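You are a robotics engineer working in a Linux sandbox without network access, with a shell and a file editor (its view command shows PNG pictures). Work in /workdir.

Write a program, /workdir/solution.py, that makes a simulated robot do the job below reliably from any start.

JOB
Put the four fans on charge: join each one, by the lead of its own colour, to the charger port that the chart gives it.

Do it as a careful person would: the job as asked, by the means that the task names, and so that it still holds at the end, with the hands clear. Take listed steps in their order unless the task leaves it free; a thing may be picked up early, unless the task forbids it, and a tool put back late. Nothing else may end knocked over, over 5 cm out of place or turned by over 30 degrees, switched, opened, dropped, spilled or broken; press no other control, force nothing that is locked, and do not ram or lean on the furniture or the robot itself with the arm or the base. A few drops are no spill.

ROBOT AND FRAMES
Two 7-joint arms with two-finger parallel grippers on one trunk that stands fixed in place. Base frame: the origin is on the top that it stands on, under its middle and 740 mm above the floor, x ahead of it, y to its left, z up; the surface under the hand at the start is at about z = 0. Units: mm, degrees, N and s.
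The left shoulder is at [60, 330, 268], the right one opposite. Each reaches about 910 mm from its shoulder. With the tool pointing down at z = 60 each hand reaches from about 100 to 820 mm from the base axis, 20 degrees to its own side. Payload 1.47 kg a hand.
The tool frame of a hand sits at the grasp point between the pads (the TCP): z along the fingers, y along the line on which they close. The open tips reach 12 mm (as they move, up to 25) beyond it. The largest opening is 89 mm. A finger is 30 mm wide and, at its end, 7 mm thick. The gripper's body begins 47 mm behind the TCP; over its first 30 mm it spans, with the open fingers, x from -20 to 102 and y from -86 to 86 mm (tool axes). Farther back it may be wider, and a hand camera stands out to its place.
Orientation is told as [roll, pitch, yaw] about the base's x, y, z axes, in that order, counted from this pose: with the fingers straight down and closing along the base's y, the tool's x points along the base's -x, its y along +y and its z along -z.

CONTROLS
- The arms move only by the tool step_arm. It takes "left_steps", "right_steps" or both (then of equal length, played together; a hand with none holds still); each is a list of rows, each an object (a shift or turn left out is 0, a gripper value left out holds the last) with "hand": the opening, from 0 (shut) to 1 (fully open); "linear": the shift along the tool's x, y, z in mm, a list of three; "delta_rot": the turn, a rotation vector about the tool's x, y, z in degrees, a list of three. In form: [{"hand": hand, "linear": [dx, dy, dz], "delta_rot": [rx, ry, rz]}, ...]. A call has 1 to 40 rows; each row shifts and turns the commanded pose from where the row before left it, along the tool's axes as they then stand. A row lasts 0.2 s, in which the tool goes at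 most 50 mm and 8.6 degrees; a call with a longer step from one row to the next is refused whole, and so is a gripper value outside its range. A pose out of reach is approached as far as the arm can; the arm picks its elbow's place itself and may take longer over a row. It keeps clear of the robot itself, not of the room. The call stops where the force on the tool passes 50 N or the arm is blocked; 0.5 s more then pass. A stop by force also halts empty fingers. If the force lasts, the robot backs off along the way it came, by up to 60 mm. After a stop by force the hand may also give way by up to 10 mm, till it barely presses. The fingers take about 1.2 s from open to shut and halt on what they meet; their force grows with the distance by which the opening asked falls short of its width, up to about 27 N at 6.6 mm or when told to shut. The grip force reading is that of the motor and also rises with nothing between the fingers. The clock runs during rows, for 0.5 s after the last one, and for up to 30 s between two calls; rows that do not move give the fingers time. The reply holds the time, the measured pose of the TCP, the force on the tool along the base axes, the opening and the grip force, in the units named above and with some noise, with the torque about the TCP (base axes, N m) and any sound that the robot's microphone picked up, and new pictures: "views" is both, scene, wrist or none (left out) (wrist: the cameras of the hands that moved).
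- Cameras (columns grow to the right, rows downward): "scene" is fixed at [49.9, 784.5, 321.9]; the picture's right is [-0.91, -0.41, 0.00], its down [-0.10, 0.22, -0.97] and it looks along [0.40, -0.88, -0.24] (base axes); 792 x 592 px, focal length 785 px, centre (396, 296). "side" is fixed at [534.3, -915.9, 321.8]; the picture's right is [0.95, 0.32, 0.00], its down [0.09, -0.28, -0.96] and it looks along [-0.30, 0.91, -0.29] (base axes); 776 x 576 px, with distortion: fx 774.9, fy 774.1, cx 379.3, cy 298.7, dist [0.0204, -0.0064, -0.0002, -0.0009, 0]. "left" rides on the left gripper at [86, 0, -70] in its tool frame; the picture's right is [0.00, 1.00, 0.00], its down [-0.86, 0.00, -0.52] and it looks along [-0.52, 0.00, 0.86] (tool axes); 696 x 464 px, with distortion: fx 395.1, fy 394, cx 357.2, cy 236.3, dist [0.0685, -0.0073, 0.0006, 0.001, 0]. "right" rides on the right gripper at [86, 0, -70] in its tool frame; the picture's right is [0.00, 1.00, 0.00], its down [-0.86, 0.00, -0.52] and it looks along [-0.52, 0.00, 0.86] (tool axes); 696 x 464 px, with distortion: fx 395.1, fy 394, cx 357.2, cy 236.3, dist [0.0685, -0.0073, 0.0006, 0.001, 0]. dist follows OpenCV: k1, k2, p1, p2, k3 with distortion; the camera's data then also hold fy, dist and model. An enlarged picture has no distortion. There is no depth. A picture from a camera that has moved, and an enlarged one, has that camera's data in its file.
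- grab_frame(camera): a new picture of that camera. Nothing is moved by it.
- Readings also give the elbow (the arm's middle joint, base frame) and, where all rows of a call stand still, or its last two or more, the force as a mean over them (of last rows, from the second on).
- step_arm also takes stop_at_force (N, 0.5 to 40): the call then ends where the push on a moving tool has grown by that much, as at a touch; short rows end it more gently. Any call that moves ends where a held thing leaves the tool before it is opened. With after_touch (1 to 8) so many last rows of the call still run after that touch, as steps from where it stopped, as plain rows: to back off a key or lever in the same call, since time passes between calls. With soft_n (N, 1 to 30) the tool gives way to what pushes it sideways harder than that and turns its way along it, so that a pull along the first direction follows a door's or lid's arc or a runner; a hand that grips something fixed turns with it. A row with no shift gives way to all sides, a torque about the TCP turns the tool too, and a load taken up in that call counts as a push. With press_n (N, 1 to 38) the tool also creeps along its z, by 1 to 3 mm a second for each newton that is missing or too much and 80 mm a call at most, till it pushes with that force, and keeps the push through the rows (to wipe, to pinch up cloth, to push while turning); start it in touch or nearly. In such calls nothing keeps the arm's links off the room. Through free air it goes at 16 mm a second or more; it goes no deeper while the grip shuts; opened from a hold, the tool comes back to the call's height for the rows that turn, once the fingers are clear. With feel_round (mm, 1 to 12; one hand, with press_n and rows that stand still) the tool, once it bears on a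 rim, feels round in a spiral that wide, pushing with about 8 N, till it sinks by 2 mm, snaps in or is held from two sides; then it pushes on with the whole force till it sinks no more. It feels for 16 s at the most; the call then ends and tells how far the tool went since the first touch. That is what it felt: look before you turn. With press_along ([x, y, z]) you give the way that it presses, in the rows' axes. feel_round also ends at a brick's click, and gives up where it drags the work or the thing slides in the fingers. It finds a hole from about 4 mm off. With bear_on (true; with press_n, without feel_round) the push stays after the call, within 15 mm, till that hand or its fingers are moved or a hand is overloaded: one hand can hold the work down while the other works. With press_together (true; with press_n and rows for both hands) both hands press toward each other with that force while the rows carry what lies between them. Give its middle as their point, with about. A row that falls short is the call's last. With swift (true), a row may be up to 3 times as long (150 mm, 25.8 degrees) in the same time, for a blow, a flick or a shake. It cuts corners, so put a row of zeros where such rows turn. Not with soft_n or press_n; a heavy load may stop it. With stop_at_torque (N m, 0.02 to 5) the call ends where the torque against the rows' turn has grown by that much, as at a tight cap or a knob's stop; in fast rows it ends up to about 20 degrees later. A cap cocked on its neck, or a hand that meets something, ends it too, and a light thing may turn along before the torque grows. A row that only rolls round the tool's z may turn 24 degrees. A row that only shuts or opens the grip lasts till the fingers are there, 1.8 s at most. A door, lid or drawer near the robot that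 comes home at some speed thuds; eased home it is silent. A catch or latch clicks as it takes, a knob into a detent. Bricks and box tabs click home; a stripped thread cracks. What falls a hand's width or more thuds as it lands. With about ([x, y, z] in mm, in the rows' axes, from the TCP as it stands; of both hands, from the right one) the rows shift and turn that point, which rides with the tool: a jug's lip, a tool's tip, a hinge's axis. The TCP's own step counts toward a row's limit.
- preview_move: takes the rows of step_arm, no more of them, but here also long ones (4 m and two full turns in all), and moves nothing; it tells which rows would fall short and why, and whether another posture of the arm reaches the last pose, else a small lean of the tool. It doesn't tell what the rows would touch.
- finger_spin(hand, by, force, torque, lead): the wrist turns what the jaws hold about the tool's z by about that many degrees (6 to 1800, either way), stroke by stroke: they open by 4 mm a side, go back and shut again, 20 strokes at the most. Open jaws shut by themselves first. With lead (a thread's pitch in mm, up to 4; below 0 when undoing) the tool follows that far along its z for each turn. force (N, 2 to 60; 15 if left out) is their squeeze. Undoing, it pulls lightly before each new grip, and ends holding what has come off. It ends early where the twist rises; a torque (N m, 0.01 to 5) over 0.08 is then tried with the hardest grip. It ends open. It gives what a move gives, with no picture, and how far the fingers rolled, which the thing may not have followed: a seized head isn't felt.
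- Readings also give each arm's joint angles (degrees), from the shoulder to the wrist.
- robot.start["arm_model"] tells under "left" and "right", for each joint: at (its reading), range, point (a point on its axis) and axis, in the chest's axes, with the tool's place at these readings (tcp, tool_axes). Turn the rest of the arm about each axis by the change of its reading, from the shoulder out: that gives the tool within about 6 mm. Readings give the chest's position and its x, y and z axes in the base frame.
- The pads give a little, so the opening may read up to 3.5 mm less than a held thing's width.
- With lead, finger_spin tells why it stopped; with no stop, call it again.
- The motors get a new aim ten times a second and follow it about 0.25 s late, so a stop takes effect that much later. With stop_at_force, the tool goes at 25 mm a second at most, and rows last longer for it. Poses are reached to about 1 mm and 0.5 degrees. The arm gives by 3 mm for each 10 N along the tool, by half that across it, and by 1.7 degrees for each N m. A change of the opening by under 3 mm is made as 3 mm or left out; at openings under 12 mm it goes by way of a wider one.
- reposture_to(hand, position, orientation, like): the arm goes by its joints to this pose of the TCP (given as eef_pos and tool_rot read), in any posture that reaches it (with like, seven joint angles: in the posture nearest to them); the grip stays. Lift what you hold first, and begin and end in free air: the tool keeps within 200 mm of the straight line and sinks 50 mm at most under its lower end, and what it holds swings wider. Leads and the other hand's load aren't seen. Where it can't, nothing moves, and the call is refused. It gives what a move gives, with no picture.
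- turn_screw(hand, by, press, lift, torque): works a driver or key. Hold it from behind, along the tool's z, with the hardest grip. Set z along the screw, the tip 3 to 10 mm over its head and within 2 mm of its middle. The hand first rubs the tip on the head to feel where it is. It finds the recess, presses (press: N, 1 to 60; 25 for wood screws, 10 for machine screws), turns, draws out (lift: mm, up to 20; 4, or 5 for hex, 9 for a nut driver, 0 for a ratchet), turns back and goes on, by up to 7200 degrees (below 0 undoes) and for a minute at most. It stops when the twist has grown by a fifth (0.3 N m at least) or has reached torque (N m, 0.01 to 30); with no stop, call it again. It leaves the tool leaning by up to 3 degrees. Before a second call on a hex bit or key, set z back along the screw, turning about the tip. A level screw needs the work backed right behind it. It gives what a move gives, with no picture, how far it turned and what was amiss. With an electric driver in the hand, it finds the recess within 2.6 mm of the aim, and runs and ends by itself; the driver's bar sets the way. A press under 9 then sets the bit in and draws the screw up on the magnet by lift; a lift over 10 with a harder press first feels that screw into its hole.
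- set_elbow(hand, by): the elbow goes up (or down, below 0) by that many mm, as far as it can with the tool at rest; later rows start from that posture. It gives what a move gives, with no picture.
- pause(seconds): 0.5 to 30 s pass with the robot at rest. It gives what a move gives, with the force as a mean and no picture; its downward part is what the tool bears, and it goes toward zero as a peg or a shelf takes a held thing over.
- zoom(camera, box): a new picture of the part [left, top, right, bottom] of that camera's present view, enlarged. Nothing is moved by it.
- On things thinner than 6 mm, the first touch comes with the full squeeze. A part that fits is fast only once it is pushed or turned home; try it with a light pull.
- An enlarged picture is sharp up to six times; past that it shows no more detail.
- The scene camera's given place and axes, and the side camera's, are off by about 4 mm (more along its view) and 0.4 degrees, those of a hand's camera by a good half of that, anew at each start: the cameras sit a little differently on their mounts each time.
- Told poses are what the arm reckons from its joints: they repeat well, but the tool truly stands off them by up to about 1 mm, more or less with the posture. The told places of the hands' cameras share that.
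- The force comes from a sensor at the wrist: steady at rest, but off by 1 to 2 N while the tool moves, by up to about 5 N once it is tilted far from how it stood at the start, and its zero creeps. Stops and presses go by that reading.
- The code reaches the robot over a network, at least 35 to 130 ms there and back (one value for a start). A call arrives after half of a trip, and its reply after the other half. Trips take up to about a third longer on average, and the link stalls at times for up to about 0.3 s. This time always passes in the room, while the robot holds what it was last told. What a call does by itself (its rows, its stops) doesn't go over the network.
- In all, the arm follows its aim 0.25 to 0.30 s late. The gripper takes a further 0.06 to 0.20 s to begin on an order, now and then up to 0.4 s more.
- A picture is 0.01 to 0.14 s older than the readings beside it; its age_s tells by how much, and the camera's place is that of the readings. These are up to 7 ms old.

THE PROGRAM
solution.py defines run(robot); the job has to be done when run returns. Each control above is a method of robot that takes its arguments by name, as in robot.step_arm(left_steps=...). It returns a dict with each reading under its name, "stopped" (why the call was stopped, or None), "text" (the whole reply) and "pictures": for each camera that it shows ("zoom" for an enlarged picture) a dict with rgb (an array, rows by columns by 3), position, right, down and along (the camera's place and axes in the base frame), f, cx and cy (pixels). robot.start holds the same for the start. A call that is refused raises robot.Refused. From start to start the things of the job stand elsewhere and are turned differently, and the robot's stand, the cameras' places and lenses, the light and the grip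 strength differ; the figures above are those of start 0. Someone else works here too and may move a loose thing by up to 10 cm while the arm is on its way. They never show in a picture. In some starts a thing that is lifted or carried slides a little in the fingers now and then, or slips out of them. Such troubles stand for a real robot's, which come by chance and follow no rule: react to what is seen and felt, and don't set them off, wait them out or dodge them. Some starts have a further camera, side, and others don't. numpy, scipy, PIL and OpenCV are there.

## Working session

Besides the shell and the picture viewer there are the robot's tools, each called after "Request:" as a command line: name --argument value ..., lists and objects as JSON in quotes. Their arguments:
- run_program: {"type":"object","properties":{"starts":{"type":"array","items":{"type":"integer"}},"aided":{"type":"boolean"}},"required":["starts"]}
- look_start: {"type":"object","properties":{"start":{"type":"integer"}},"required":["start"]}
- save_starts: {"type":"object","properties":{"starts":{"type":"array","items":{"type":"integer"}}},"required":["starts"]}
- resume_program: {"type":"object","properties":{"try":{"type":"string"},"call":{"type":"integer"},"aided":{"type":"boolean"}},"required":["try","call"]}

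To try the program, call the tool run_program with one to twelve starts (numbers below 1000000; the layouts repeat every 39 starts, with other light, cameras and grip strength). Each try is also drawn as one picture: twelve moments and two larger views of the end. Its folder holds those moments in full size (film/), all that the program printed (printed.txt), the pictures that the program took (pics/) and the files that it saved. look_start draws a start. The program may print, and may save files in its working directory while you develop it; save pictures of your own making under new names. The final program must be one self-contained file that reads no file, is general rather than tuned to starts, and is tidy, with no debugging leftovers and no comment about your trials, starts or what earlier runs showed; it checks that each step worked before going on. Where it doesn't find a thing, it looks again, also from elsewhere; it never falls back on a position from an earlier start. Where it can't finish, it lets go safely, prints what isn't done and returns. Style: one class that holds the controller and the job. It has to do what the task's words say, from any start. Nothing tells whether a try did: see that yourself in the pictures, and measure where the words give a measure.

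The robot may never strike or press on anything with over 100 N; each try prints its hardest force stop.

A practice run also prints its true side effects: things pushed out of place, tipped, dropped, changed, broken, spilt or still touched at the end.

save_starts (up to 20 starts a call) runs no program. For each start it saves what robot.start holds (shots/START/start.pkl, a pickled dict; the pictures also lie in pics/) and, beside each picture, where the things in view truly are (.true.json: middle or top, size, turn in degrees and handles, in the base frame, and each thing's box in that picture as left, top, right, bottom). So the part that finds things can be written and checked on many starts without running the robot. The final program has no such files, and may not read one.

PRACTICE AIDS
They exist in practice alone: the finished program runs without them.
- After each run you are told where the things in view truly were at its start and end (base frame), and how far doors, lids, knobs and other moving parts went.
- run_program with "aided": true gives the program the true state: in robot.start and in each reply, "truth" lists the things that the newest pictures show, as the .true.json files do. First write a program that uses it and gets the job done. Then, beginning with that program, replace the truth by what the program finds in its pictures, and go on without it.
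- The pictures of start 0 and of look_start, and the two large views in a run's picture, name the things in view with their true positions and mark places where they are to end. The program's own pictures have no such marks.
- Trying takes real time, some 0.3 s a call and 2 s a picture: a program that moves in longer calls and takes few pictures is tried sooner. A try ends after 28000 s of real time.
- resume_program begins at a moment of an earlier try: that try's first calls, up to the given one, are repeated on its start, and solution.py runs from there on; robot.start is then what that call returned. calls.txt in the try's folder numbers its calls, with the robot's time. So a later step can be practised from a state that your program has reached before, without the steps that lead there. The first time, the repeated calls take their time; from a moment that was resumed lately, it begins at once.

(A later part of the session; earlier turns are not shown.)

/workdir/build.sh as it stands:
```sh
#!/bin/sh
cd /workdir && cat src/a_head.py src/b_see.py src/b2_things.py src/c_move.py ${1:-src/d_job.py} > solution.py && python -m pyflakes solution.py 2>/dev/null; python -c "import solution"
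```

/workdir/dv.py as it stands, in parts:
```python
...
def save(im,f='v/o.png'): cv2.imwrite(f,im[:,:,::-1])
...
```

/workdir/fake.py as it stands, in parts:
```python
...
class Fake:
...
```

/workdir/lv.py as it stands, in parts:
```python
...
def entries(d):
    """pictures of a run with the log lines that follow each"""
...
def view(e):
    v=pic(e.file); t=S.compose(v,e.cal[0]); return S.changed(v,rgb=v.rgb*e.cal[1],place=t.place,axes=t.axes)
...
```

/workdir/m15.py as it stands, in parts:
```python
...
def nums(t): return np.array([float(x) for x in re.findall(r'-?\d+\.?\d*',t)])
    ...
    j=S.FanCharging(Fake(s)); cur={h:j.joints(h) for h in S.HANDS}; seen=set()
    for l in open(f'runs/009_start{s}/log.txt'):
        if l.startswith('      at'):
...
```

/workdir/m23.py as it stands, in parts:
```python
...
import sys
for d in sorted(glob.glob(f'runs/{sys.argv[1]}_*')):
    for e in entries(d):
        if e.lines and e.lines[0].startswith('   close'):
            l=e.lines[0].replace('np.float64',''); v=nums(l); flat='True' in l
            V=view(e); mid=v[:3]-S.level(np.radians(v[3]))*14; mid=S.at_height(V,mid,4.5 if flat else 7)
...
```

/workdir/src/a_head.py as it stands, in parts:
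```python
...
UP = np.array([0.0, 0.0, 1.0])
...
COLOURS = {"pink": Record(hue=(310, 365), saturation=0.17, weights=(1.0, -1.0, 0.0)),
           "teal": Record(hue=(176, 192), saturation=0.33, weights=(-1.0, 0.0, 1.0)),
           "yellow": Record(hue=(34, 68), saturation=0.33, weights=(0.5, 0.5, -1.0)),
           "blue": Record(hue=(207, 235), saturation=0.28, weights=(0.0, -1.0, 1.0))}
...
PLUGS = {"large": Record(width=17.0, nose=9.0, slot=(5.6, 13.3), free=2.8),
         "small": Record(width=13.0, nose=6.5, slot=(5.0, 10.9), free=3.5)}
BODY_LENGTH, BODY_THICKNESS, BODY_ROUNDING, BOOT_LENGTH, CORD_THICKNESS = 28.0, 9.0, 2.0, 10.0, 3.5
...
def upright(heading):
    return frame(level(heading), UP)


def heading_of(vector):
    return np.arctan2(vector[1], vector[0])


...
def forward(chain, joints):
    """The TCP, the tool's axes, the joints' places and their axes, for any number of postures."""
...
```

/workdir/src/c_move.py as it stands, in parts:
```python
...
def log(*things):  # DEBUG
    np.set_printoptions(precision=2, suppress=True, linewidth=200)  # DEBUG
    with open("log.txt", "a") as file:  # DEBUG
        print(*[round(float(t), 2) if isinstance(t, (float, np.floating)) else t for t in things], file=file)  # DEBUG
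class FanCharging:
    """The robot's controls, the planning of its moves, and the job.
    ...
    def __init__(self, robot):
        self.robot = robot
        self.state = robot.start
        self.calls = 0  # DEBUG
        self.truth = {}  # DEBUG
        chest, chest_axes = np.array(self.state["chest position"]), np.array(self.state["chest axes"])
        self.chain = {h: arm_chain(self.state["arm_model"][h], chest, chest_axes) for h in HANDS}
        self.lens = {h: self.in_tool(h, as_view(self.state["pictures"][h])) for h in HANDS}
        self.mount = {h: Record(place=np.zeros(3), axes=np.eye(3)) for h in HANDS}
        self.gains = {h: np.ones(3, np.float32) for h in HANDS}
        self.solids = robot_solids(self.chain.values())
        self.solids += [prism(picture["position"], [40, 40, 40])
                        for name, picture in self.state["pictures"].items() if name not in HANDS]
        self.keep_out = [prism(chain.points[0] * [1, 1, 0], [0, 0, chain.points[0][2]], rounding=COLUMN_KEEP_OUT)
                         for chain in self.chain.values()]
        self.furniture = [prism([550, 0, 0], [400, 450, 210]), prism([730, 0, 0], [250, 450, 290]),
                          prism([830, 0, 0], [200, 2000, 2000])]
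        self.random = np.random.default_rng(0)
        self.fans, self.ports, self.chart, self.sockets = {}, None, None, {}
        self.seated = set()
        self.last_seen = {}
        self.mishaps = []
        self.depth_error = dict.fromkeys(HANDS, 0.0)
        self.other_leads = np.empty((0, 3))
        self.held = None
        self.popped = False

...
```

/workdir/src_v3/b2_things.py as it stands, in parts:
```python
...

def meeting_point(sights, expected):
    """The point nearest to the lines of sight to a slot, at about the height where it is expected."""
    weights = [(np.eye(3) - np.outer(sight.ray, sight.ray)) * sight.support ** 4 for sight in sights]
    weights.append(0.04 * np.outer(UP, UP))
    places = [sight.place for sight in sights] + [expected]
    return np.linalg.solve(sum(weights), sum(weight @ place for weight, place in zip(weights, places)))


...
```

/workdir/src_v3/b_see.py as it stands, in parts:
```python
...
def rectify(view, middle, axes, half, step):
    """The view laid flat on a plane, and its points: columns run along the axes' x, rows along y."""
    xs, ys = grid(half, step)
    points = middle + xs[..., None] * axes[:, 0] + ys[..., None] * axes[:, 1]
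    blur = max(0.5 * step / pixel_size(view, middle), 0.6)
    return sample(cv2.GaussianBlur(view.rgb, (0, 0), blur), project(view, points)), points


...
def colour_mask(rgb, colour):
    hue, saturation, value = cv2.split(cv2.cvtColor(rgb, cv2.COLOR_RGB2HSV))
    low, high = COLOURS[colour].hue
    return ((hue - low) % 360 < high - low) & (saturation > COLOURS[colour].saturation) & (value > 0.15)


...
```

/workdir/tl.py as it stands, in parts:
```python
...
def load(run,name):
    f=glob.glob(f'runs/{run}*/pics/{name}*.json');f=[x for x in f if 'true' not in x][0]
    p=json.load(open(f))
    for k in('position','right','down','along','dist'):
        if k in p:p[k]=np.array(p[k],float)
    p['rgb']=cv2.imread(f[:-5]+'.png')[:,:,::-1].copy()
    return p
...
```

```bash
cd /workdir; python - <<'E'
import json
t=json.load(open('shots/0/pics/'+sorted(f for f in __import__('os').listdir('shots/0/pics') if 'true' in f)[0]))
for x in (t if isinstance(t,list) else t['things']):
    if 'fan' in x['name'] or 'charger' in x['name']: print(x)
E
ls shots/0/pics; ls runs/016_start1; head -c 1500 runs/016_start1/calls.txt
```

```text
{'name': 'blue hand fan', 'centre': [442.0, -209.0, 31.0], 'size': [92.0, 189.0, 42.0], 'yaw': -90.0, 'tilt': 0, 'foot_top_z': [10.0, 52.0], 'handles': [[405.0, -209.0, 29.0]], 'box': [-12, 142, 13, 212]}
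{'name': 'yellow hand fan', 'centre': [442.0, -103.0, 31.0], 'size': [92.0, 189.0, 42.0], 'yaw': -90.0, 'tilt': 0, 'foot_top_z': [10.0, 52.0], 'handles': [[405.0, -103.0, 29.0]], 'box': [-18, -11, 133, 222]}
{'name': 'pink hand fan', 'centre': [442.0, 109.0, 31.0], 'size': [92.0, 189.0, 42.0], 'yaw': -90.0, 'tilt': 0, 'foot_top_z': [10.0, 52.0], 'handles': [[405.0, 109.0, 29.0]], 'box': [261, -1, 362, 223]}
{'name': 'teal hand fan', 'centre': [442.0, 3.0, 31.0], 'size': [92.0, 189.0, 42.0], 'yaw': -90.0, 'tilt': 0, 'foot_top_z': [10.0, 52.0], 'handles': [[405.0, 3.0, 29.0]], 'box': [118, -5, 249, 223]}
000_left.json
000_left.png
000_left.true.json
000_right.json
000_right.png
000_right.true.json
000_scene.json
000_scene.png
000_scene.true.json
000_side.json
000_side.png
000_side.true.json
calls.txt
film
film.png
log.txt
pics
printed.txt
solution.py
1 2.2 s reposture_to
2 3.2 s reposture_to
3 5.1 s reposture_to
4 6.3 s reposture_to
5 7.4 s pause
6 7.5 s grab_frame
7 9.6 s reposture_to
8 10.6 s reposture_to
9 13.3 s reposture_to
10 14.4 s pause
11 14.6 s grab_frame
12 16.9 s reposture_to
13 19.8 s reposture_to
14 20.8 s reposture_to
15 21.9 s pause
16 22.0 s grab_frame
17 27.5 s reposture_to
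18 29.3 s reposture_to
19 30.5 s pause
20 30.6 s grab_frame
21 35.2 s reposture_to
22 36.2 s reposture_to
23 37.3 s pause
24 37.5 s grab_frame
25 44.7 s step_arm
26 46.2 s reposture_to
27 47.5 s reposture_to
28 48.7 s reposture_to
29 49.9 s pause
30 50.0 s zoom
31 52.3 s step_arm
32 54.8 s step_arm
33 56.0 s step_arm
34 57.4 s step_arm
35 58.9 s step_arm
36 61.5 s step_arm
37 62.5 s step_arm
38 63.7 s step_arm
39 65.2 s step_arm
40 65.4 s zoom
41 67.5 s reposture_to
42 68.9 s reposture_to
43 70.2 s reposture_to
44 71.5 s step_arm
45 71.6 s zoom
46 73.5 s step_arm
47 73.6 s zoom
48 73.8 s zoom
49 75.4 s step_arm
50 76.9 s step_arm
51 78.2 s step_arm
52 79.5 s step_arm
53 80.8 s step_arm
54 82.1 s step_arm
55 83.3 s step_arm
56 84.6 s step_arm
57 85.9 s step_arm
58 87.2 s step_arm
59 88.5 s step_arm
60 89.8 s step_arm
61 91.0 s step_arm
62 92.3 s step_arm
63 93.6 s step_arm
64 94.7 s step_arm
65 96.1 s step_arm
66 97.4 s step_arm
67 99.2 s reposture_to
68 100.5 s reposture_to
69 101.5 s reposture_to
70 102.7 s pause
71 102.8 s grab_frame
72 107.8 s step_arm
73 110.8 s reposture_to
74 114.3 s reposture_to
75 116.0 s reposture_to
76 117.2
```

```bash
cd /workdir && cat > p9.py <<'E'
from t3 import *
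import re,glob,sys
from m15 import nums
for d in sorted(glob.glob(f'runs/{sys.argv[1]}_*')):
    s=int(d.split('start')[1]); j=S.FanCharging(Fake(s%39 if s%39<29 else 0)); o=[]
    for l in open(d+'/log.txt'):
        l=l.replace('np.float64','').replace('np.float32','')
        if l.startswith('=='): key=''.join(x[0] for x in re.findall(r"'(\w+)'",l))
        if l.startswith('   plan'): grip=nums(l)[0]
        if l.startswith('   close'): flat='True' in l
        if l.startswith('      at'):
            h=l.split()[2]; v=nums(l); ax=S.forward(j.chain[h],np.radians(v[5:12]))[1]
        if l.startswith('   push '): F=[]
        if l.startswith('      feed'):
            v=nums(l)
            if v[0]>0: F.append(v[1:7])
        if l.startswith('   pushed') and key[1]==sys.argv[2]:
            F=np.array(F); ok='True' in l
            if F[:,5].max()>10.5:
                z0=np.interp(2,np.maximum.accumulate(F[:,5]),F[:,2])
                o.append(f"{key} {grip:.0f} {'F' if flat else 'S'} {np.degrees(S.heading_of(ax[:,0])):.0f} {'ok' if ok else 'NO'} {F[:,5].max():.0f}N {z0-F[-1,2]:.1f}")
    print(s,' | '.join(o))
E
python p9.py 016 s
```

```text
0 ts 45 F -179 ok 16N 7.6 | ys 45 F -179 ok 13N 5.8 | bs 27 F -179 ok 13N 7.4 | ps 27 F 179 NO 11N 1.1 | ps 27 F 179 ok 15N 6.3
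1 ts 27 F 178 ok 16N 7.4 | ys 27 F -178 ok 12N 7.2 | bs 27 F -180 ok 14N 6.8 | ps 27 F 177 ok 15N 7.3
11 ts 45 F -179 ok 16N 7.4 | ys 27 F -0 NO 32N 5.1 | ys 27 F -0 NO 30N 8.4 | ys 27 F -0 ok 14N 8.0 | bs 27 F 2 ok 34N 5.7 | ps 27 F 179 ok 15N 6.3
16 ts 32 F 179 ok 15N 7.5 | ps 27 F 180 ok 14N 6.8
2 ys 32 F -178 ok 15N 7.6 | ts 27 F 179 ok 13N 5.7 | ps 27 F -2 NO 34N 4.0 | bs 27 F -179 ok 13N 6.9
21 ts 38 F -1 ok 13N 7.4 | ys 27 F -179 ok 13N 6.3 | bs 27 F -179 ok 15N 7.1
23 ys 27 F 179 ok 16N 7.3 | ts 45 F 177 ok 13N 6.9 | ps 27 F -180 ok 15N 7.5
3 ts 27 F -1 ok 13N 6.0 | ys 27 F -179 ok 16N 7.7 | bs 27 F 178 ok 20N 6.9 | ps 27 F -3 ok 15N 6.0
6 ts 32 F 0 ok 14N 6.3 | ys 27 F 1 ok 25N 5.6
8 ys 32 F -178 ok 13N 7.2 | ts 45 F -178 ok 14N 7.8 | ps 27 F 179 ok 11N 5.5 | bs 27 F 1 NO 33N 3.8 | bs 27 F 1 NO 34N 4.5 | bs 27 F 1 NO 32N 4.0 | bs 27 F 1 NO 32N 5.2
```

```bash
cd /workdir && grep -h "refused\|astray" runs/016_*/log.txt | cut -c1-330 | sed 's/  */ /g' | head -40; grep -c refused runs/016_*/log.txt
```

```text
 refused right [ 254. -201. 185.] [ 91. 11. -71. 127. 15. 104. 105.] it found no way there; nothing moved
 refused left [262. 171. 193.] [117. 4. -66. 127. -12. 99. 46.] it found no way there; nothing moved
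 refused right [ 263. -286. 188.] [ 93. -4. -60. 135. -18. 103. 62.] it found no way there; nothing moved
 refused left [ 158. -205. 104.] [ 88. 20. 0. 117. -44. 44. 108.] it found no way there; nothing moved
 astray 48.44 time: 133.1 left_eef_pos: [174.5, -173.4, 136.7] left_tool_rot: [-6.8, 29.6, 159.0] left_force: [-0.4, -0.1, 0.1] left_wrist_torque: [-0.02, -0.05, -0.02] left_grip_width: 21.1 left_finger_force: 0.2 left_joint angles: [76.3, 13.4, 11.6, 120.2, -44.3, 50.3, 98.3] left_elbow: [78.0, 213.0, 541.0] lef
 refused left [ 158. -205. 104.] [ 88. 20. 0. 117. -44. 44. 108.] it found no way there; nothing moved
 astray 43.4 time: 147.5 left_eef_pos: [173.0, -177.6, 134.0] left_tool_rot: [-1.1, 30.1, 170.0] left_force: [-0.7, -0.1, -0.2] left_wrist_torque: [-0.01, -0.09, 0.0] left_grip_width: 21.1 left_finger_force: 0.0 left_joint angles: [78.5, 14.1, 9.3, 119.5, -43.7, 49.7, 107.7] left_elbow: [75.9, 208.9, 540.0] left
 refused left [ 158. -205. 104.] [ 81. 20. 7. 117. -47. 45. 109.] it found no way there; nothing moved
 astray 43.5 time: 149.3 left_eef_pos: [172.9, -177.5, 134.1] left_tool_rot: [-1.1, 30.1, 170.0] left_force: [-0.6, -0.2, 0.0] left_wrist_torque: [0.0, -0.07, 0.01] left_grip_width: 21.1 left_finger_force: 0.1 left_joint angles: [78.5, 14.1, 9.3, 119.5, -43.7, 49.7, 107.7] left_elbow: [75.9, 208.9, 540.0] left h
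 refused left [ 158. -205. 104.] [ 81. 20. 7. 117. -47. 45. 109.] it found no way there; nothing moved
 astray 45.24 time: 164.7 left_eef_pos: [173.4, -176.0, 135.0] left_tool_rot: [-1.7, 31.1, 169.4] left_force: [-0.1, -0.3, 0.4] left_wrist_torque: [0.02, 0.02, 0.01] left_grip_width: 21.1 left_finger_force: 0.0 left_joint angles: [77.4, 14.1, 10.9, 119.7, -45.2, 50.7, 108.5] left_elbow: [77.0, 209.9, 539.9] left 
 refused left [ 158. -205. 104.] [ 99. 20. -12. 117. -39. 42. 105.] it found no way there; nothing moved
 astray 44.02 time: 171.3 left_eef_pos: [172.6, -176.5, 134.1] left_tool_rot: [-1.7, 31.1, 169.4] left_force: [-0.3, 0.0, 0.3] left_wrist_torque: [-0.01, -0.02, -0.03] left_grip_width: 21.1 left_finger_force: 0.1 left_joint angles: [77.5, 14.2, 10.9, 119.6, -45.3, 50.7, 108.7] left_elbow: [76.9, 209.0, 538.9] rig
 refused left [ 158. -205. 104.] [ 99. 20. -12. 117. -39. 42. 105.] it found no way there; nothing moved
 astray 39.65 time: 187.9 left_eef_pos: [170.8, -177.9, 129.9] left_tool_rot: [-0.8, 29.2, 170.2] left_force: [0.0, -0.2, 0.4] left_wrist_torque: [0.0, 0.04, -0.02] left_grip_width: 21.1 left_finger_force: 0.1 left_joint angles: [85.1, 14.2, 2.1, 119.9, -41.0, 47.9, 106.2] left_elbow: [69.1, 208.1, 539.1] left ha
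 refused left [ 158. -205. 104.] [ 73. 21. 17. 116. -51. 48. 111.] it found no way there; nothing moved
 astray 38.49 time: 192.5 left_eef_pos: [170.7, -178.6, 128.9] left_tool_rot: [-0.8, 29.2, 170.3] left_force: [-0.1, -0.3, 0.2] left_wrist_torque: [0.01, 0.0, 0.0] left_grip_width: 21.1 left_finger_force: 0.0 left_joint angles: [85.1, 14.4, 2.1, 119.8, -41.0, 47.8, 106.3] left_elbow: [69.0, 206.9, 539.1] right_ee
 refused left [ 158. -205. 104.] [ 73. 21. 17. 116. -51. 48. 111.] it found no way there; nothing moved
 astray 50.52 time: 207.6 left_eef_pos: [175.0, -171.4, 137.6] left_tool_rot: [-2.7, 31.8, 169.2] left_force: [0.0, -0.4, 0.2] left_wrist_torque: [0.02, 0.02, 0.0] left_grip_width: 21.1 left_finger_force: 0.1 left_joint angles: [68.2, 14.4, 21.1, 119.5, -48.0, 53.8, 110.2] left_elbow: [86.9, 211.1, 540.1] left ha
 refused left [ 158. -205. 104.] [ 71. 21. 19. 116. -51. 48. 112.] it found no way there; nothing moved
 astray 50.52 time: 209.4 left_eef_pos: [175.0, -171.3, 137.5] left_tool_rot: [-2.7, 31.8, 169.2] left_force: [-0.3, -0.4, 0.2] left_wrist_torque: [0.02, -0.01, 0.0] left_grip_width: 21.1 left_finger_force: 0.1 left_joint angles: [68.2, 14.4, 21.1, 119.5, -48.0, 53.8, 110.2] left_elbow: [86.9, 211.1, 540.1] left 
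 refused left [ 158. -205. 104.] [ 71. 21. 19. 116. -51. 48. 112.] it found no way there; nothing moved
 astray 49.8 time: 224.9 left_eef_pos: [174.8, -172.2, 137.4] left_tool_rot: [-2.4, 31.9, 169.1] left_force: [-0.2, -0.4, 0.2] left_wrist_torque: [0.03, -0.01, 0.01] left_grip_width: 21.1 left_finger_force: 0.1 left_joint angles: [66.8, 14.4, 22.5, 119.7, -48.6, 53.6, 110.5] left_elbow: [89.0, 212.2, 540.1] left
 refused left [ 161. -198. 158.] [ 94. 13. -6. 119. -40. 46. 105.] it found no way there; nothing moved
 refused left [ 158. -205. 104.] [101. 20. -13. 117. -39. 41. 104.] it found no way there; nothing moved
 astray 60.11 time: 232.6 left_eef_pos: [162.6, -195.1, 162.7] left_tool_rot: [3.0, 30.9, 170.3] left_force: [0.0, -0.1, 0.3] left_wrist_torque: [0.0, 0.03, -0.02] left_grip_width: 21.1 left_finger_force: 0.1 left_joint angles: [77.9, 12.1, 11.2, 118.2, -44.1, 49.4, 107.5] left_elbow: [73.1, 219.1, 544.1] left ha
 refused left [ 158. -205. 104.] [101. 20. -13. 117. -39. 41. 104.] it found no way there; nothing moved
 astray 37.7 time: 249.2 left_eef_pos: [171.4, -180.7, 129.4] left_tool_rot: [-0.6, 29.0, 170.2] left_force: [0.0, -0.4, 0.3] left_wrist_torque: [0.03, 0.02, 0.0] left_grip_width: 21.1 left_finger_force: 0.0 left_joint angles: [85.7, 14.6, 1.3, 119.5, -40.7, 47.5, 105.9] left_elbow: [68.1, 206.0, 537.9] left han
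 refused right [ 8. -167. 168.] [ 2. -73. 61. 152. 45. 125. 117.] it found no way there; nothing moved
 refused right [ 56. -157. 193.] [-15. -60. 58. 150. 41. 123. 86.] it found no way there; nothing moved
 astray 95.72 time: 652.0 left_eef_pos: [300.0, 499.3, 349.8] left_tool_rot: [0.0, -0.1, 90.0] left_force: [0.2, -0.2, -0.2] left_wrist_torque: [0.02, 0.05, -0.01] left_grip_width: 14.1 left_finger_force: 0.1 left_joint angles: [10.8, -43.6, -29.3, 127.6, -19.8, 92.0, -102.0] left_elbow: [-101.0, 387.0, 511.9] ri
 refused left [189. 155. 187.] [124. 8. -64. 129. -4. 104. 74.] it found no way there; nothing moved
 refused right [272. -89. 195.] [133. 8. -72. 123. -15. 90. 52.] it found no way there; nothing moved
 refused left [187. 170. 297.] [ 86. 103. -148. 129. 24. 160. 125.] it found no way there; nothing moved
 refused left [309. 131. 216.] [ 83. 12. -63. 115. 24. 104. 42.] it found no way there; nothing moved
 refused left [245. 369. 187.] [ 68. -10. -62. 137. -16. 103. 55.] it found no way there; nothing moved
 refused left [265. 232. 189.] [110. 2. -66. 132. -16. 101. 60.] it found no way there; nothing moved
runs/016_start0/log.txt:2
runs/016_start1/log.txt:1
runs/016_start11/log.txt:0
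runs/016_start16/log.txt:16
runs/016_start2/log.txt:2
runs/016_start21/log.txt:1
runs/016_start23/log.txt:1
runs/016_start3/log.txt:0
runs/016_start6/log.txt:0
runs/016_start8/log.txt:1
```

```bash
cd /workdir && cat > p10.py <<'E'
import re,glob,sys,numpy as np
from m15 import nums
for d in sorted(glob.glob(f'runs/{sys.argv[1]}_*')):
    s=int(d.split('start')[1])
    for l in open(d+'/log.txt'):
        l=l.replace('np.float64','').replace('np.float32','')
        if l.startswith('=='): key=''.join(x[0] for x in re.findall(r"'(\w+)'",l))
        if l.startswith('   push '): F=[];B=[]
        if l.startswith('      feed'):
            v=nums(l)
            (F if v[0]>0 else B).append(v[1:7])
        if l.startswith('   pushed') and 'False' in l and B:
            F=np.array(F); B=np.array(B)
            z0=np.interp(2,np.maximum.accumulate(F[:,5]),F[:,2])
            print(s,key,f'{F[:,5].max():.0f}N adv {z0-F[-1,2]:.1f} |',' '.join(f'{z0-b[2]:.1f}:{b[5]:.1f}' for b in B))
E
python p10.py 016
```

```text
0 ps 11N adv 1.1 | 0.3:1.7 -0.6:0.2 -2.6:-0.4
0 ps 9N adv 0.9 | 0.2:1.2 -0.9:0.2 -3.5:0.0
0 ps 9N adv 0.1 | 0.0:1.0 -2.8:0.1
0 ps 8N adv 0.2 | -0.9:0.2 -2.9:-0.1
1 tl 9N adv 0.1 | 0.0:3.0 -1.1:0.0 -3.0:0.2
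1 tl 9N adv 0.2 | -0.2:2.9 -0.9:0.1 -3.3:0.1
1 ys 8N adv 0.2 | 0.1:2.7 -0.5:-0.1 -3.0:-0.1
1 ys 8N adv 0.1 | -0.1:0.6 -1.9:-0.1
11 ys 32N adv 5.1 | 5.0:20.4 5.1:10.8 5.1:5.2 5.0:1.9 4.2:-1.0 2.8:-1.7 0.6:-1.7 -1.2:-1.2 -3.7:-1.5
11 ys 30N adv 8.4 | 8.3:19.3 8.0:9.9 7.9:4.6 7.9:0.6 7.4:-1.1 5.9:-2.5 3.2:-1.3 1.6:-1.4 -0.4:-2.0 -2.0:-1.4
11 ys 8N adv 0.1 | -0.0:4.0 0.2:-1.1 -2.7:-0.2 -4.3:0.0 -6.6:-0.1 -9.0:-0.2
11 ys 9N adv 0.1 | -0.0:3.9 -0.7:0.2 -3.2:0.2 -5.0:-0.1 -7.4:0.0
11 ys 8N adv 0.1 | -0.1:2.8 -0.4:-1.2 -2.5:-0.3 -3.4:-1.5 -6.6:-1.4 -8.5:-1.2
11 ys 8N adv 0.2 | 0.0:1.3 -1.1:-0.8 -4.1:-0.9 -5.4:-0.8 -7.8:-0.9
11 pl 10N adv 0.2 | 0.3:0.2 -2.0:0.0 -3.8:-0.3
11 pl 8N adv 0.2 | 0.1:0.6 -1.3:-0.3 -3.2:-0.2
2 ys 9N adv 0.2 | 0.1:4.7 -0.1:0.7 -2.1:-0.4
2 ys 9N adv 0.4 | 0.3:4.8 -0.2:0.9 -1.7:-0.4
2 ys 7N adv 0.9 | 0.7:3.2 -0.3:0.9 -2.7:0.1
2 ys 9N adv 0.2 | 0.0:3.0 -0.8:-0.1 -2.5:0.0
2 yl 7N adv 0.1 | 0.0:0.7 -2.0:-0.2
2 yl 9N adv 0.2 | 0.0:3.3 -1.5:0.0
2 ps 9N adv 0.4 | 0.3:5.1 -0.3:0.4 -2.0:-0.1
2 ps 34N adv 4.0 | 4.0:22.4 4.1:11.7 3.8:6.1 3.8:1.6 2.7:-0.2 0.0:1.3 -1.1:0.6
2 ps 8N adv 0.0 | -0.1:3.2 -1.0:0.0 -3.4:0.1
2 ps 9N adv 0.1 | 0.0:4.6 -0.1:0.6 -2.2:0.1
2 ps 8N adv 0.1 | -0.1:2.7 -1.8:0.3
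2 ps 8N adv 0.3 | 0.2:2.9 -0.4:0.2 -2.7:0.2
2 ps 8N adv 0.1 | -0.1:2.7 -1.5:0.3
21 ys 8N adv 0.2 | 0.2:0.4 -2.2:-0.3
21 ys 9N adv 0.2 | -0.8:0.0 -2.6:0.0
21 ys 7N adv 0.7 | -0.3:2.2 -2.1:0.2 -4.0:-0.1
21 ys 8N adv 0.3 | 0.2:1.0 -1.8:0.0 -4.0:0.2
23 yl 9N adv 0.1 | 0.8:1.9 -0.9:0.3 -2.9:0.2
23 yl 8N adv 0.1 | 0.0:2.3 -0.8:-0.2 -2.8:-0.1
23 pl 33N adv 4.8 | 4.7:18.2 4.6:5.2 4.6:2.0 4.3:-3.1 2.3:-6.0 1.3:-8.5 -0.3:-11.6 -3.8:-4.8
23 pl 35N adv 5.1 | 5.0:20.5 4.9:6.5 4.2:1.8 3.2:0.1 1.0:-0.5 -0.6:-0.6 -2.7:-0.4
23 pl 7N adv 0.3 | 0.1:0.8 -2.0:-0.2
23 pl 10N adv 1.0 | 0.5:1.3 -0.5:-0.3 -2.5:-0.3
23 pl 7N adv 0.4 | 0.2:1.2 -2.1:0.0
23 pl 8N adv 0.9 | 0.8:1.0 -1.5:-0.4
23 pl 9N adv 0.2 | 0.3:0.5 -1.0:-0.4
23 pl 30N adv 1.7 | 1.7:15.0 1.7:3.2 0.9:0.3 -1.0:-0.3 -3.1:-0.4
23 pl 10N adv 0.2 | -0.2:0.6 -1.9:-0.1
3 yl 39N adv 9.0 | 8.9:22.4 8.8:8.7 8.6:2.7 8.5:-2.8 8.3:-8.2 7.4:-12.4 2.3:1.6 0.3:-0.1 -1.6:-0.1 -3.6:-0.1
3 yl 32N adv 7.0 | 6.9:18.6 6.2:4.2 5.7:-1.4 5.0:-2.3 4.0:-4.1 0.9:0.2 -1.1:0.0 -2.9:-0.1 -4.8:-0.1
3 yl 10N adv 0.2 | -0.1:0.4 -2.0:-0.4 -4.0:-0.3 -6.0:-0.5
3 yl 32N adv 5.0 | 4.9:20.1 4.5:7.3 4.2:1.1 3.4:-2.0 1.0:0.5 -0.7:-0.3 -2.9:-0.5 -4.6:-0.5 -6.6:-0.1
3 yl 9N adv 0.3 | 0.3:0.5 -1.6:-0.2 -3.5:-0.3 -5.5:-0.1 -7.4:-0.1
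3 yl 36N adv 3.8 | 3.8:23.2 3.6:10.7 3.0:-1.4 1.1:0.9 -0.6:-0.2 -2.5:0.0 -4.5:-0.1 -6.5:-0.1 -8.3:-0.3
3 yl 7N adv 0.2 | 0.0:1.1 -1.1:0.1 -3.1:0.1 -5.3:0.3 -7.2:0.4 -9.6:0.0
3 yl 8N adv 0.7 | -0.0:3.7 -0.5:0.5 -2.6:0.0
3 yl 8N adv 0.5 | 0.2:4.2 -0.6:0.2 -2.6:0.1
3 yl 7N adv 0.9 | 0.5:3.4 -0.6:-0.2 -2.6:-0.1
3 yl 8N adv 0.1 | -0.3:3.7 -1.1:-0.1
3 yl 8N adv 1.1 | 0.2:3.4 -0.6:-0.2 -2.8:-0.4
3 yl 8N adv 0.4 | 0.0:3.2 -0.7:-0.1 -2.8:-0.2
3 yl 7N adv 0.7 | 0.9:0.2 -1.0:0.2 -3.2:0.2
3 bl 8N adv 0.1 | -0.1:2.8 -1.0:0.0 -3.0:0.1
3 bl 8N adv 0.1 | 0.0:2.5 -1.0:-0.1 -3.2:0.2
8 yl 9N adv 0.3 | -0.0:3.0 -0.9:0.3 -2.9:0.2
8 yl 9N adv 0.2 | 0.1:2.5 -0.6:-0.1 -2.9:-0.1
8 yl 8N adv 0.2 | 0.1:3.9 0.1:0.7 -1.9:-0.1
8 yl 8N adv 0.1 | 0.0:3.9 -0.3:0.8 -2.3:0.0
8 bs 7N adv 0.5 | -0.2:4.6 -0.5:1.4 -2.7:-0.2
8 bs 33N adv 3.8 | 4.0:24.0 3.9:13.9 4.1:5.5 4.1:2.2 3.2:-0.1 0.7:-0.3 -1.2:-0.7 -3.1:-0.2
8 bs 9N adv 0.1 | 0.0:4.1 0.1:0.5 -2.3:-0.2 -4.2:-0.3
8 bs 34N adv 4.5 | 4.4:22.6 4.3:12.2 4.2:5.4 4.2:0.8 4.0:-3.3 1.5:-2.9 -0.9:-2.3 -2.7:-1.6
8 bs 9N adv 0.2 | -0.6:2.8 -1.1:-0.3 -3.1:-0.1 -5.3:-0.4 -6.9:-0.5
8 bs 32N adv 4.0 | 3.9:20.9 3.8:10.4 3.6:3.7 2.7:1.3 1.8:-1.2 -0.7:0.7 -2.7:-0.1 -4.5:-0.2
8 bs 9N adv -0.1 | 0.0:2.4 -1.1:0.2 -3.4:0.1
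8 bs 32N adv 5.2 | 5.2:20.2 5.2:10.2 5.1:3.4 5.0:-1.2 3.7:-3.0 1.5:-2.8 -0.2:-2.1 -2.5:-2.1 -4.7:-1.9
```

```bash
cd /workdir && grep -h "   plan" runs/016_*/log.txt | grep -v False | awk '{print $4}' | sort -n | awk '{a[NR]=$1} END{for(i=1;i<=20;i++) printf "%s ", a[int(NR*i/20)]; print ""}'; cat lv.py; cat fake.py dv.py; cat exp.sh; grep -h "   pushed" runs/016_*/log.txt | grep True | awk '{print $4}' | sort -n | tr '\n' ' '
```

```text
0.86 0.97 1.04 1.08 1.1 1.13 1.14 1.19 1.22 1.27 1.3 1.39 1.5 1.59 1.72 2.06 2.38 3.48 4.41 4.95 
from dv import *
import re
from m15 import nums
S.log=lambda *a:None
def entries(d):
    """pictures of a run with the log lines that follow each"""
    fs=[f for f in sorted(glob.glob(d+'/pics/*.png'),key=lambda f:int(f.split('/')[-1].split('_')[0])) if not f.split('/')[-1].startswith('000')]
    M={h:(S.Record(place=np.zeros(3),axes=np.eye(3)),np.ones(3,np.float32)) for h in S.HANDS}; out=[]; key=None
    for l in open(d+'/log.txt'):
        if l.startswith('mount'):
            v=nums(l); M[l.split()[1]]=(S.Record(place=np.array(v[:3]),axes=S.turn(np.radians(v[3:6]))),np.float32(v[6:9]))
        if l.startswith('=='): key=tuple(re.findall(r"'(\w+)'",l))
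        if l.startswith('      pic') and len(out)<len(fs):
            h=l.split()[2]; out.append(S.Record(file=fs[len(out)],hand=h,key=key,lines=[],cal=M[h]))
        elif out: out[-1].lines.append(l.rstrip())
    return out
def view(e):
    v=pic(e.file); t=S.compose(v,e.cal[0]); return S.changed(v,rgb=v.rgb*e.cal[1],place=t.place,axes=t.axes)
def draw(v,fit,im=None,c=(255,0,0)):
    im=np.ascontiguousarray(np.clip(v.rgb*255,0,255).astype(np.uint8)) if im is None else im
    C=np.array([[-28*i,(j-.5)*fit.across,(k-.5)*fit.height] for i,j,k in np.ndindex(2,2,2)])
    p=S.project(v,fit.place+C@fit.axes.T).astype(int)
    for a in range(8):
        for b in (1,2,4):
            if not a&b: cv2.line(im,tuple(p[a].tolist()),tuple(p[a|b].tolist()),c,1)
    return im
import pickle,json,glob,numpy as np
from scipy.spatial.transform import Rotation
import solution as S
def truth(i):
    T={}
    for f in glob.glob(f'shots/{i}/pics/*.true.json'):
        for t in json.load(open(f))['things']: T[t['name']]=t
    return T
class Fake:
    class Refused(Exception): pass
    def __init__(s,i):
        s.start=pickle.load(open(f'shots/{i}/start.pkl','rb')); s.start['truth']=list(truth(i).values()); s.st=dict(s.start)
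    def reposture_to(s,hand,position,orientation,like):
        s.st=dict(s.st); s.st[hand+'_eef_pos']=position; s.st[hand+'_tool_rot']=orientation; s.st[hand+'_joint angles']=like; return s.st
    def pause(s,**k): return s.st
    def grab_frame(s,camera): return s.start
    def zoom(s,camera,box): return {'pictures':{'zoom':s.start['pictures'][camera]}}
import glob,json,cv2,numpy as np,pickle
import solution as S
from fake import truth
from sheet import sheet
def pic(f):
    p=json.load(open(f[:-4]+'.json')); p['rgb']=cv2.imread(f)[:,:,::-1].copy(); return S.as_view(p)
def files(run,pat=''): return [f for f in sorted(glob.glob(f'runs/{run}/pics/*.png')) if pat in f.split('/')[-1]]
def save(im,f='v/o.png'): cv2.imwrite(f,im[:,:,::-1])
np.set_printoptions(precision=2,suppress=True,linewidth=170)
from fake import Fake
def calibrated(run,s):
    """list of (file, hand, view) with white balance and finger calibration"""
    j=S.FanCharging(Fake(s)); out=[]; M={}
    for h in S.HANDS:
        ims=[j.lens[h].rgb]+[pic(f).rgb for f in files(run,h)[1:2]]
        a=np.radians(31.146); nom=S.changed(j.lens[h],rgb=np.max(ims,0),place=np.array([86.,0,-70]),axes=S.frame([0,1,0],[-np.sin(a),0,np.cos(a)]))
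        L=S.fitted_lens(nom); M[h]=((L.place-nom.place)@nom.axes,nom.axes.T@L.axes,S.white_balance(ims))
    h='left'
    for f in files(run):
        n=f.split('/')[-1]
        if n.startswith('000'): continue
        if 'left' in n: h='left'
        if 'right' in n: h='right'
        v=pic(f); sh,R,g=M[h]
        out.append((n[:-4],h,S.changed(v,rgb=v.rgb*g,place=v.place+v.axes@sh,axes=v.axes@R)))
    return out
#!/bin/sh
cd /workdir && cat src/d_job.py $1 > /tmp/job.py && ./build.sh /tmp/job.py
-1.94 -1.86 -1.72 -1.59 -1.53 -1.45 -1.42 -1.38 -1.32 -1.31 -1.3 -1.29 -1.29 -1.26 -1.18 -1.13 -1.06 -1.05 -1.02 -0.99 -0.97 -0.94 -0.93 -0.89 -0.88 -0.86 -0.76 -0.73 -0.71 -0.71 -0.71 -0.7 -0.65 -0.56 -0.51 -0.48 -0.43 -0.39 -0.36 -0.35 -0.33 -0.29 -0.28 -0.24 -0.22 -0.15 -0.15 -0.12 -0.06 -0.04 -0.03 0.03 0.06 0.09 0.23 0.36 0.39 0.4 0.46 0.5 0.64 0.64 0.95 1.96 
```

```bash
cd /workdir && python - <<'E'
p='src/b2_things.py'; s=open(p).read()
s=s.replace('''def meeting_point(sights, expected):''','''def lead_lies_on(view, socket):
    """Whether a lead's colour shows where the plug's body has to come down."""
    half = np.array([BODY_THICKNESS, PLUGS[socket.kind].width]) / 2 - 0.5
    flat, _ = rectify(view, socket.place + UP * CORD_THICKNESS / 2, socket.axes, half, 0.25)
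    colours = [colour for colour in COLOURS if socket.kind == "large" or colour != socket.colour]
    return np.any([colour_mask(flat, colour) for colour in colours], 0).mean() > 0.03


def meeting_point(sights, expected):''')
open(p,'w').write(s)
E
./build.sh; cat > m24.py <<'E'
from lv import *
import sys
ims=[];n=0
for d in sorted(glob.glob(f'runs/{sys.argv[1]}_*')):
    for e in entries(d):
        L=[l for l in e.lines if l.startswith('   slot')]
        if not L or 'None' in L[0]: continue
        v=nums(L[0].replace('np.float64','').replace('np.float32','')); V=view(e)
        sock=S.Record(kind=e.key[1],colour=e.key[0],place=np.array(v[:3]),axes=S.upright(np.radians(v[3])))
        half = np.array([9, S.PLUGS[sock.kind].width]) / 2 - 0.5
        flat,_=S.rectify(V,sock.place+S.UP*1.75,sock.axes,half,0.25)
        m=np.any([S.colour_mask(flat,c) for c in S.COLOURS if sock.kind=='large' or c!=sock.colour],0).mean(); n+=1
        if m>0.005 or v[-1]<0.86:
            big,_=S.rectify(V,sock.place+S.UP*1.75,sock.axes,(14,14),0.2); im=np.ascontiguousarray(np.clip(big*255,0,255).astype(np.uint8))
            cv2.rectangle(im,tuple((70-half*5).astype(int).tolist()),tuple((70+half*5).astype(int).tolist()),(255,0,0),1)
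            cv2.putText(im,f"{d.split('start')[1]}{e.key[0][0]}{e.key[1][0]} {m:.2f} {v[-1]}",(2,12),0,.42,(0,255,0)); ims.append(im)
print(n,len(ims)); C=10
ims+= [ims[0]*0]*(-len(ims)%C)
save(np.vstack([np.hstack(ims[i:i+C]) for i in range(0,len(ims),C)]))
E
python m24.py 016
```

```text
143 16
```

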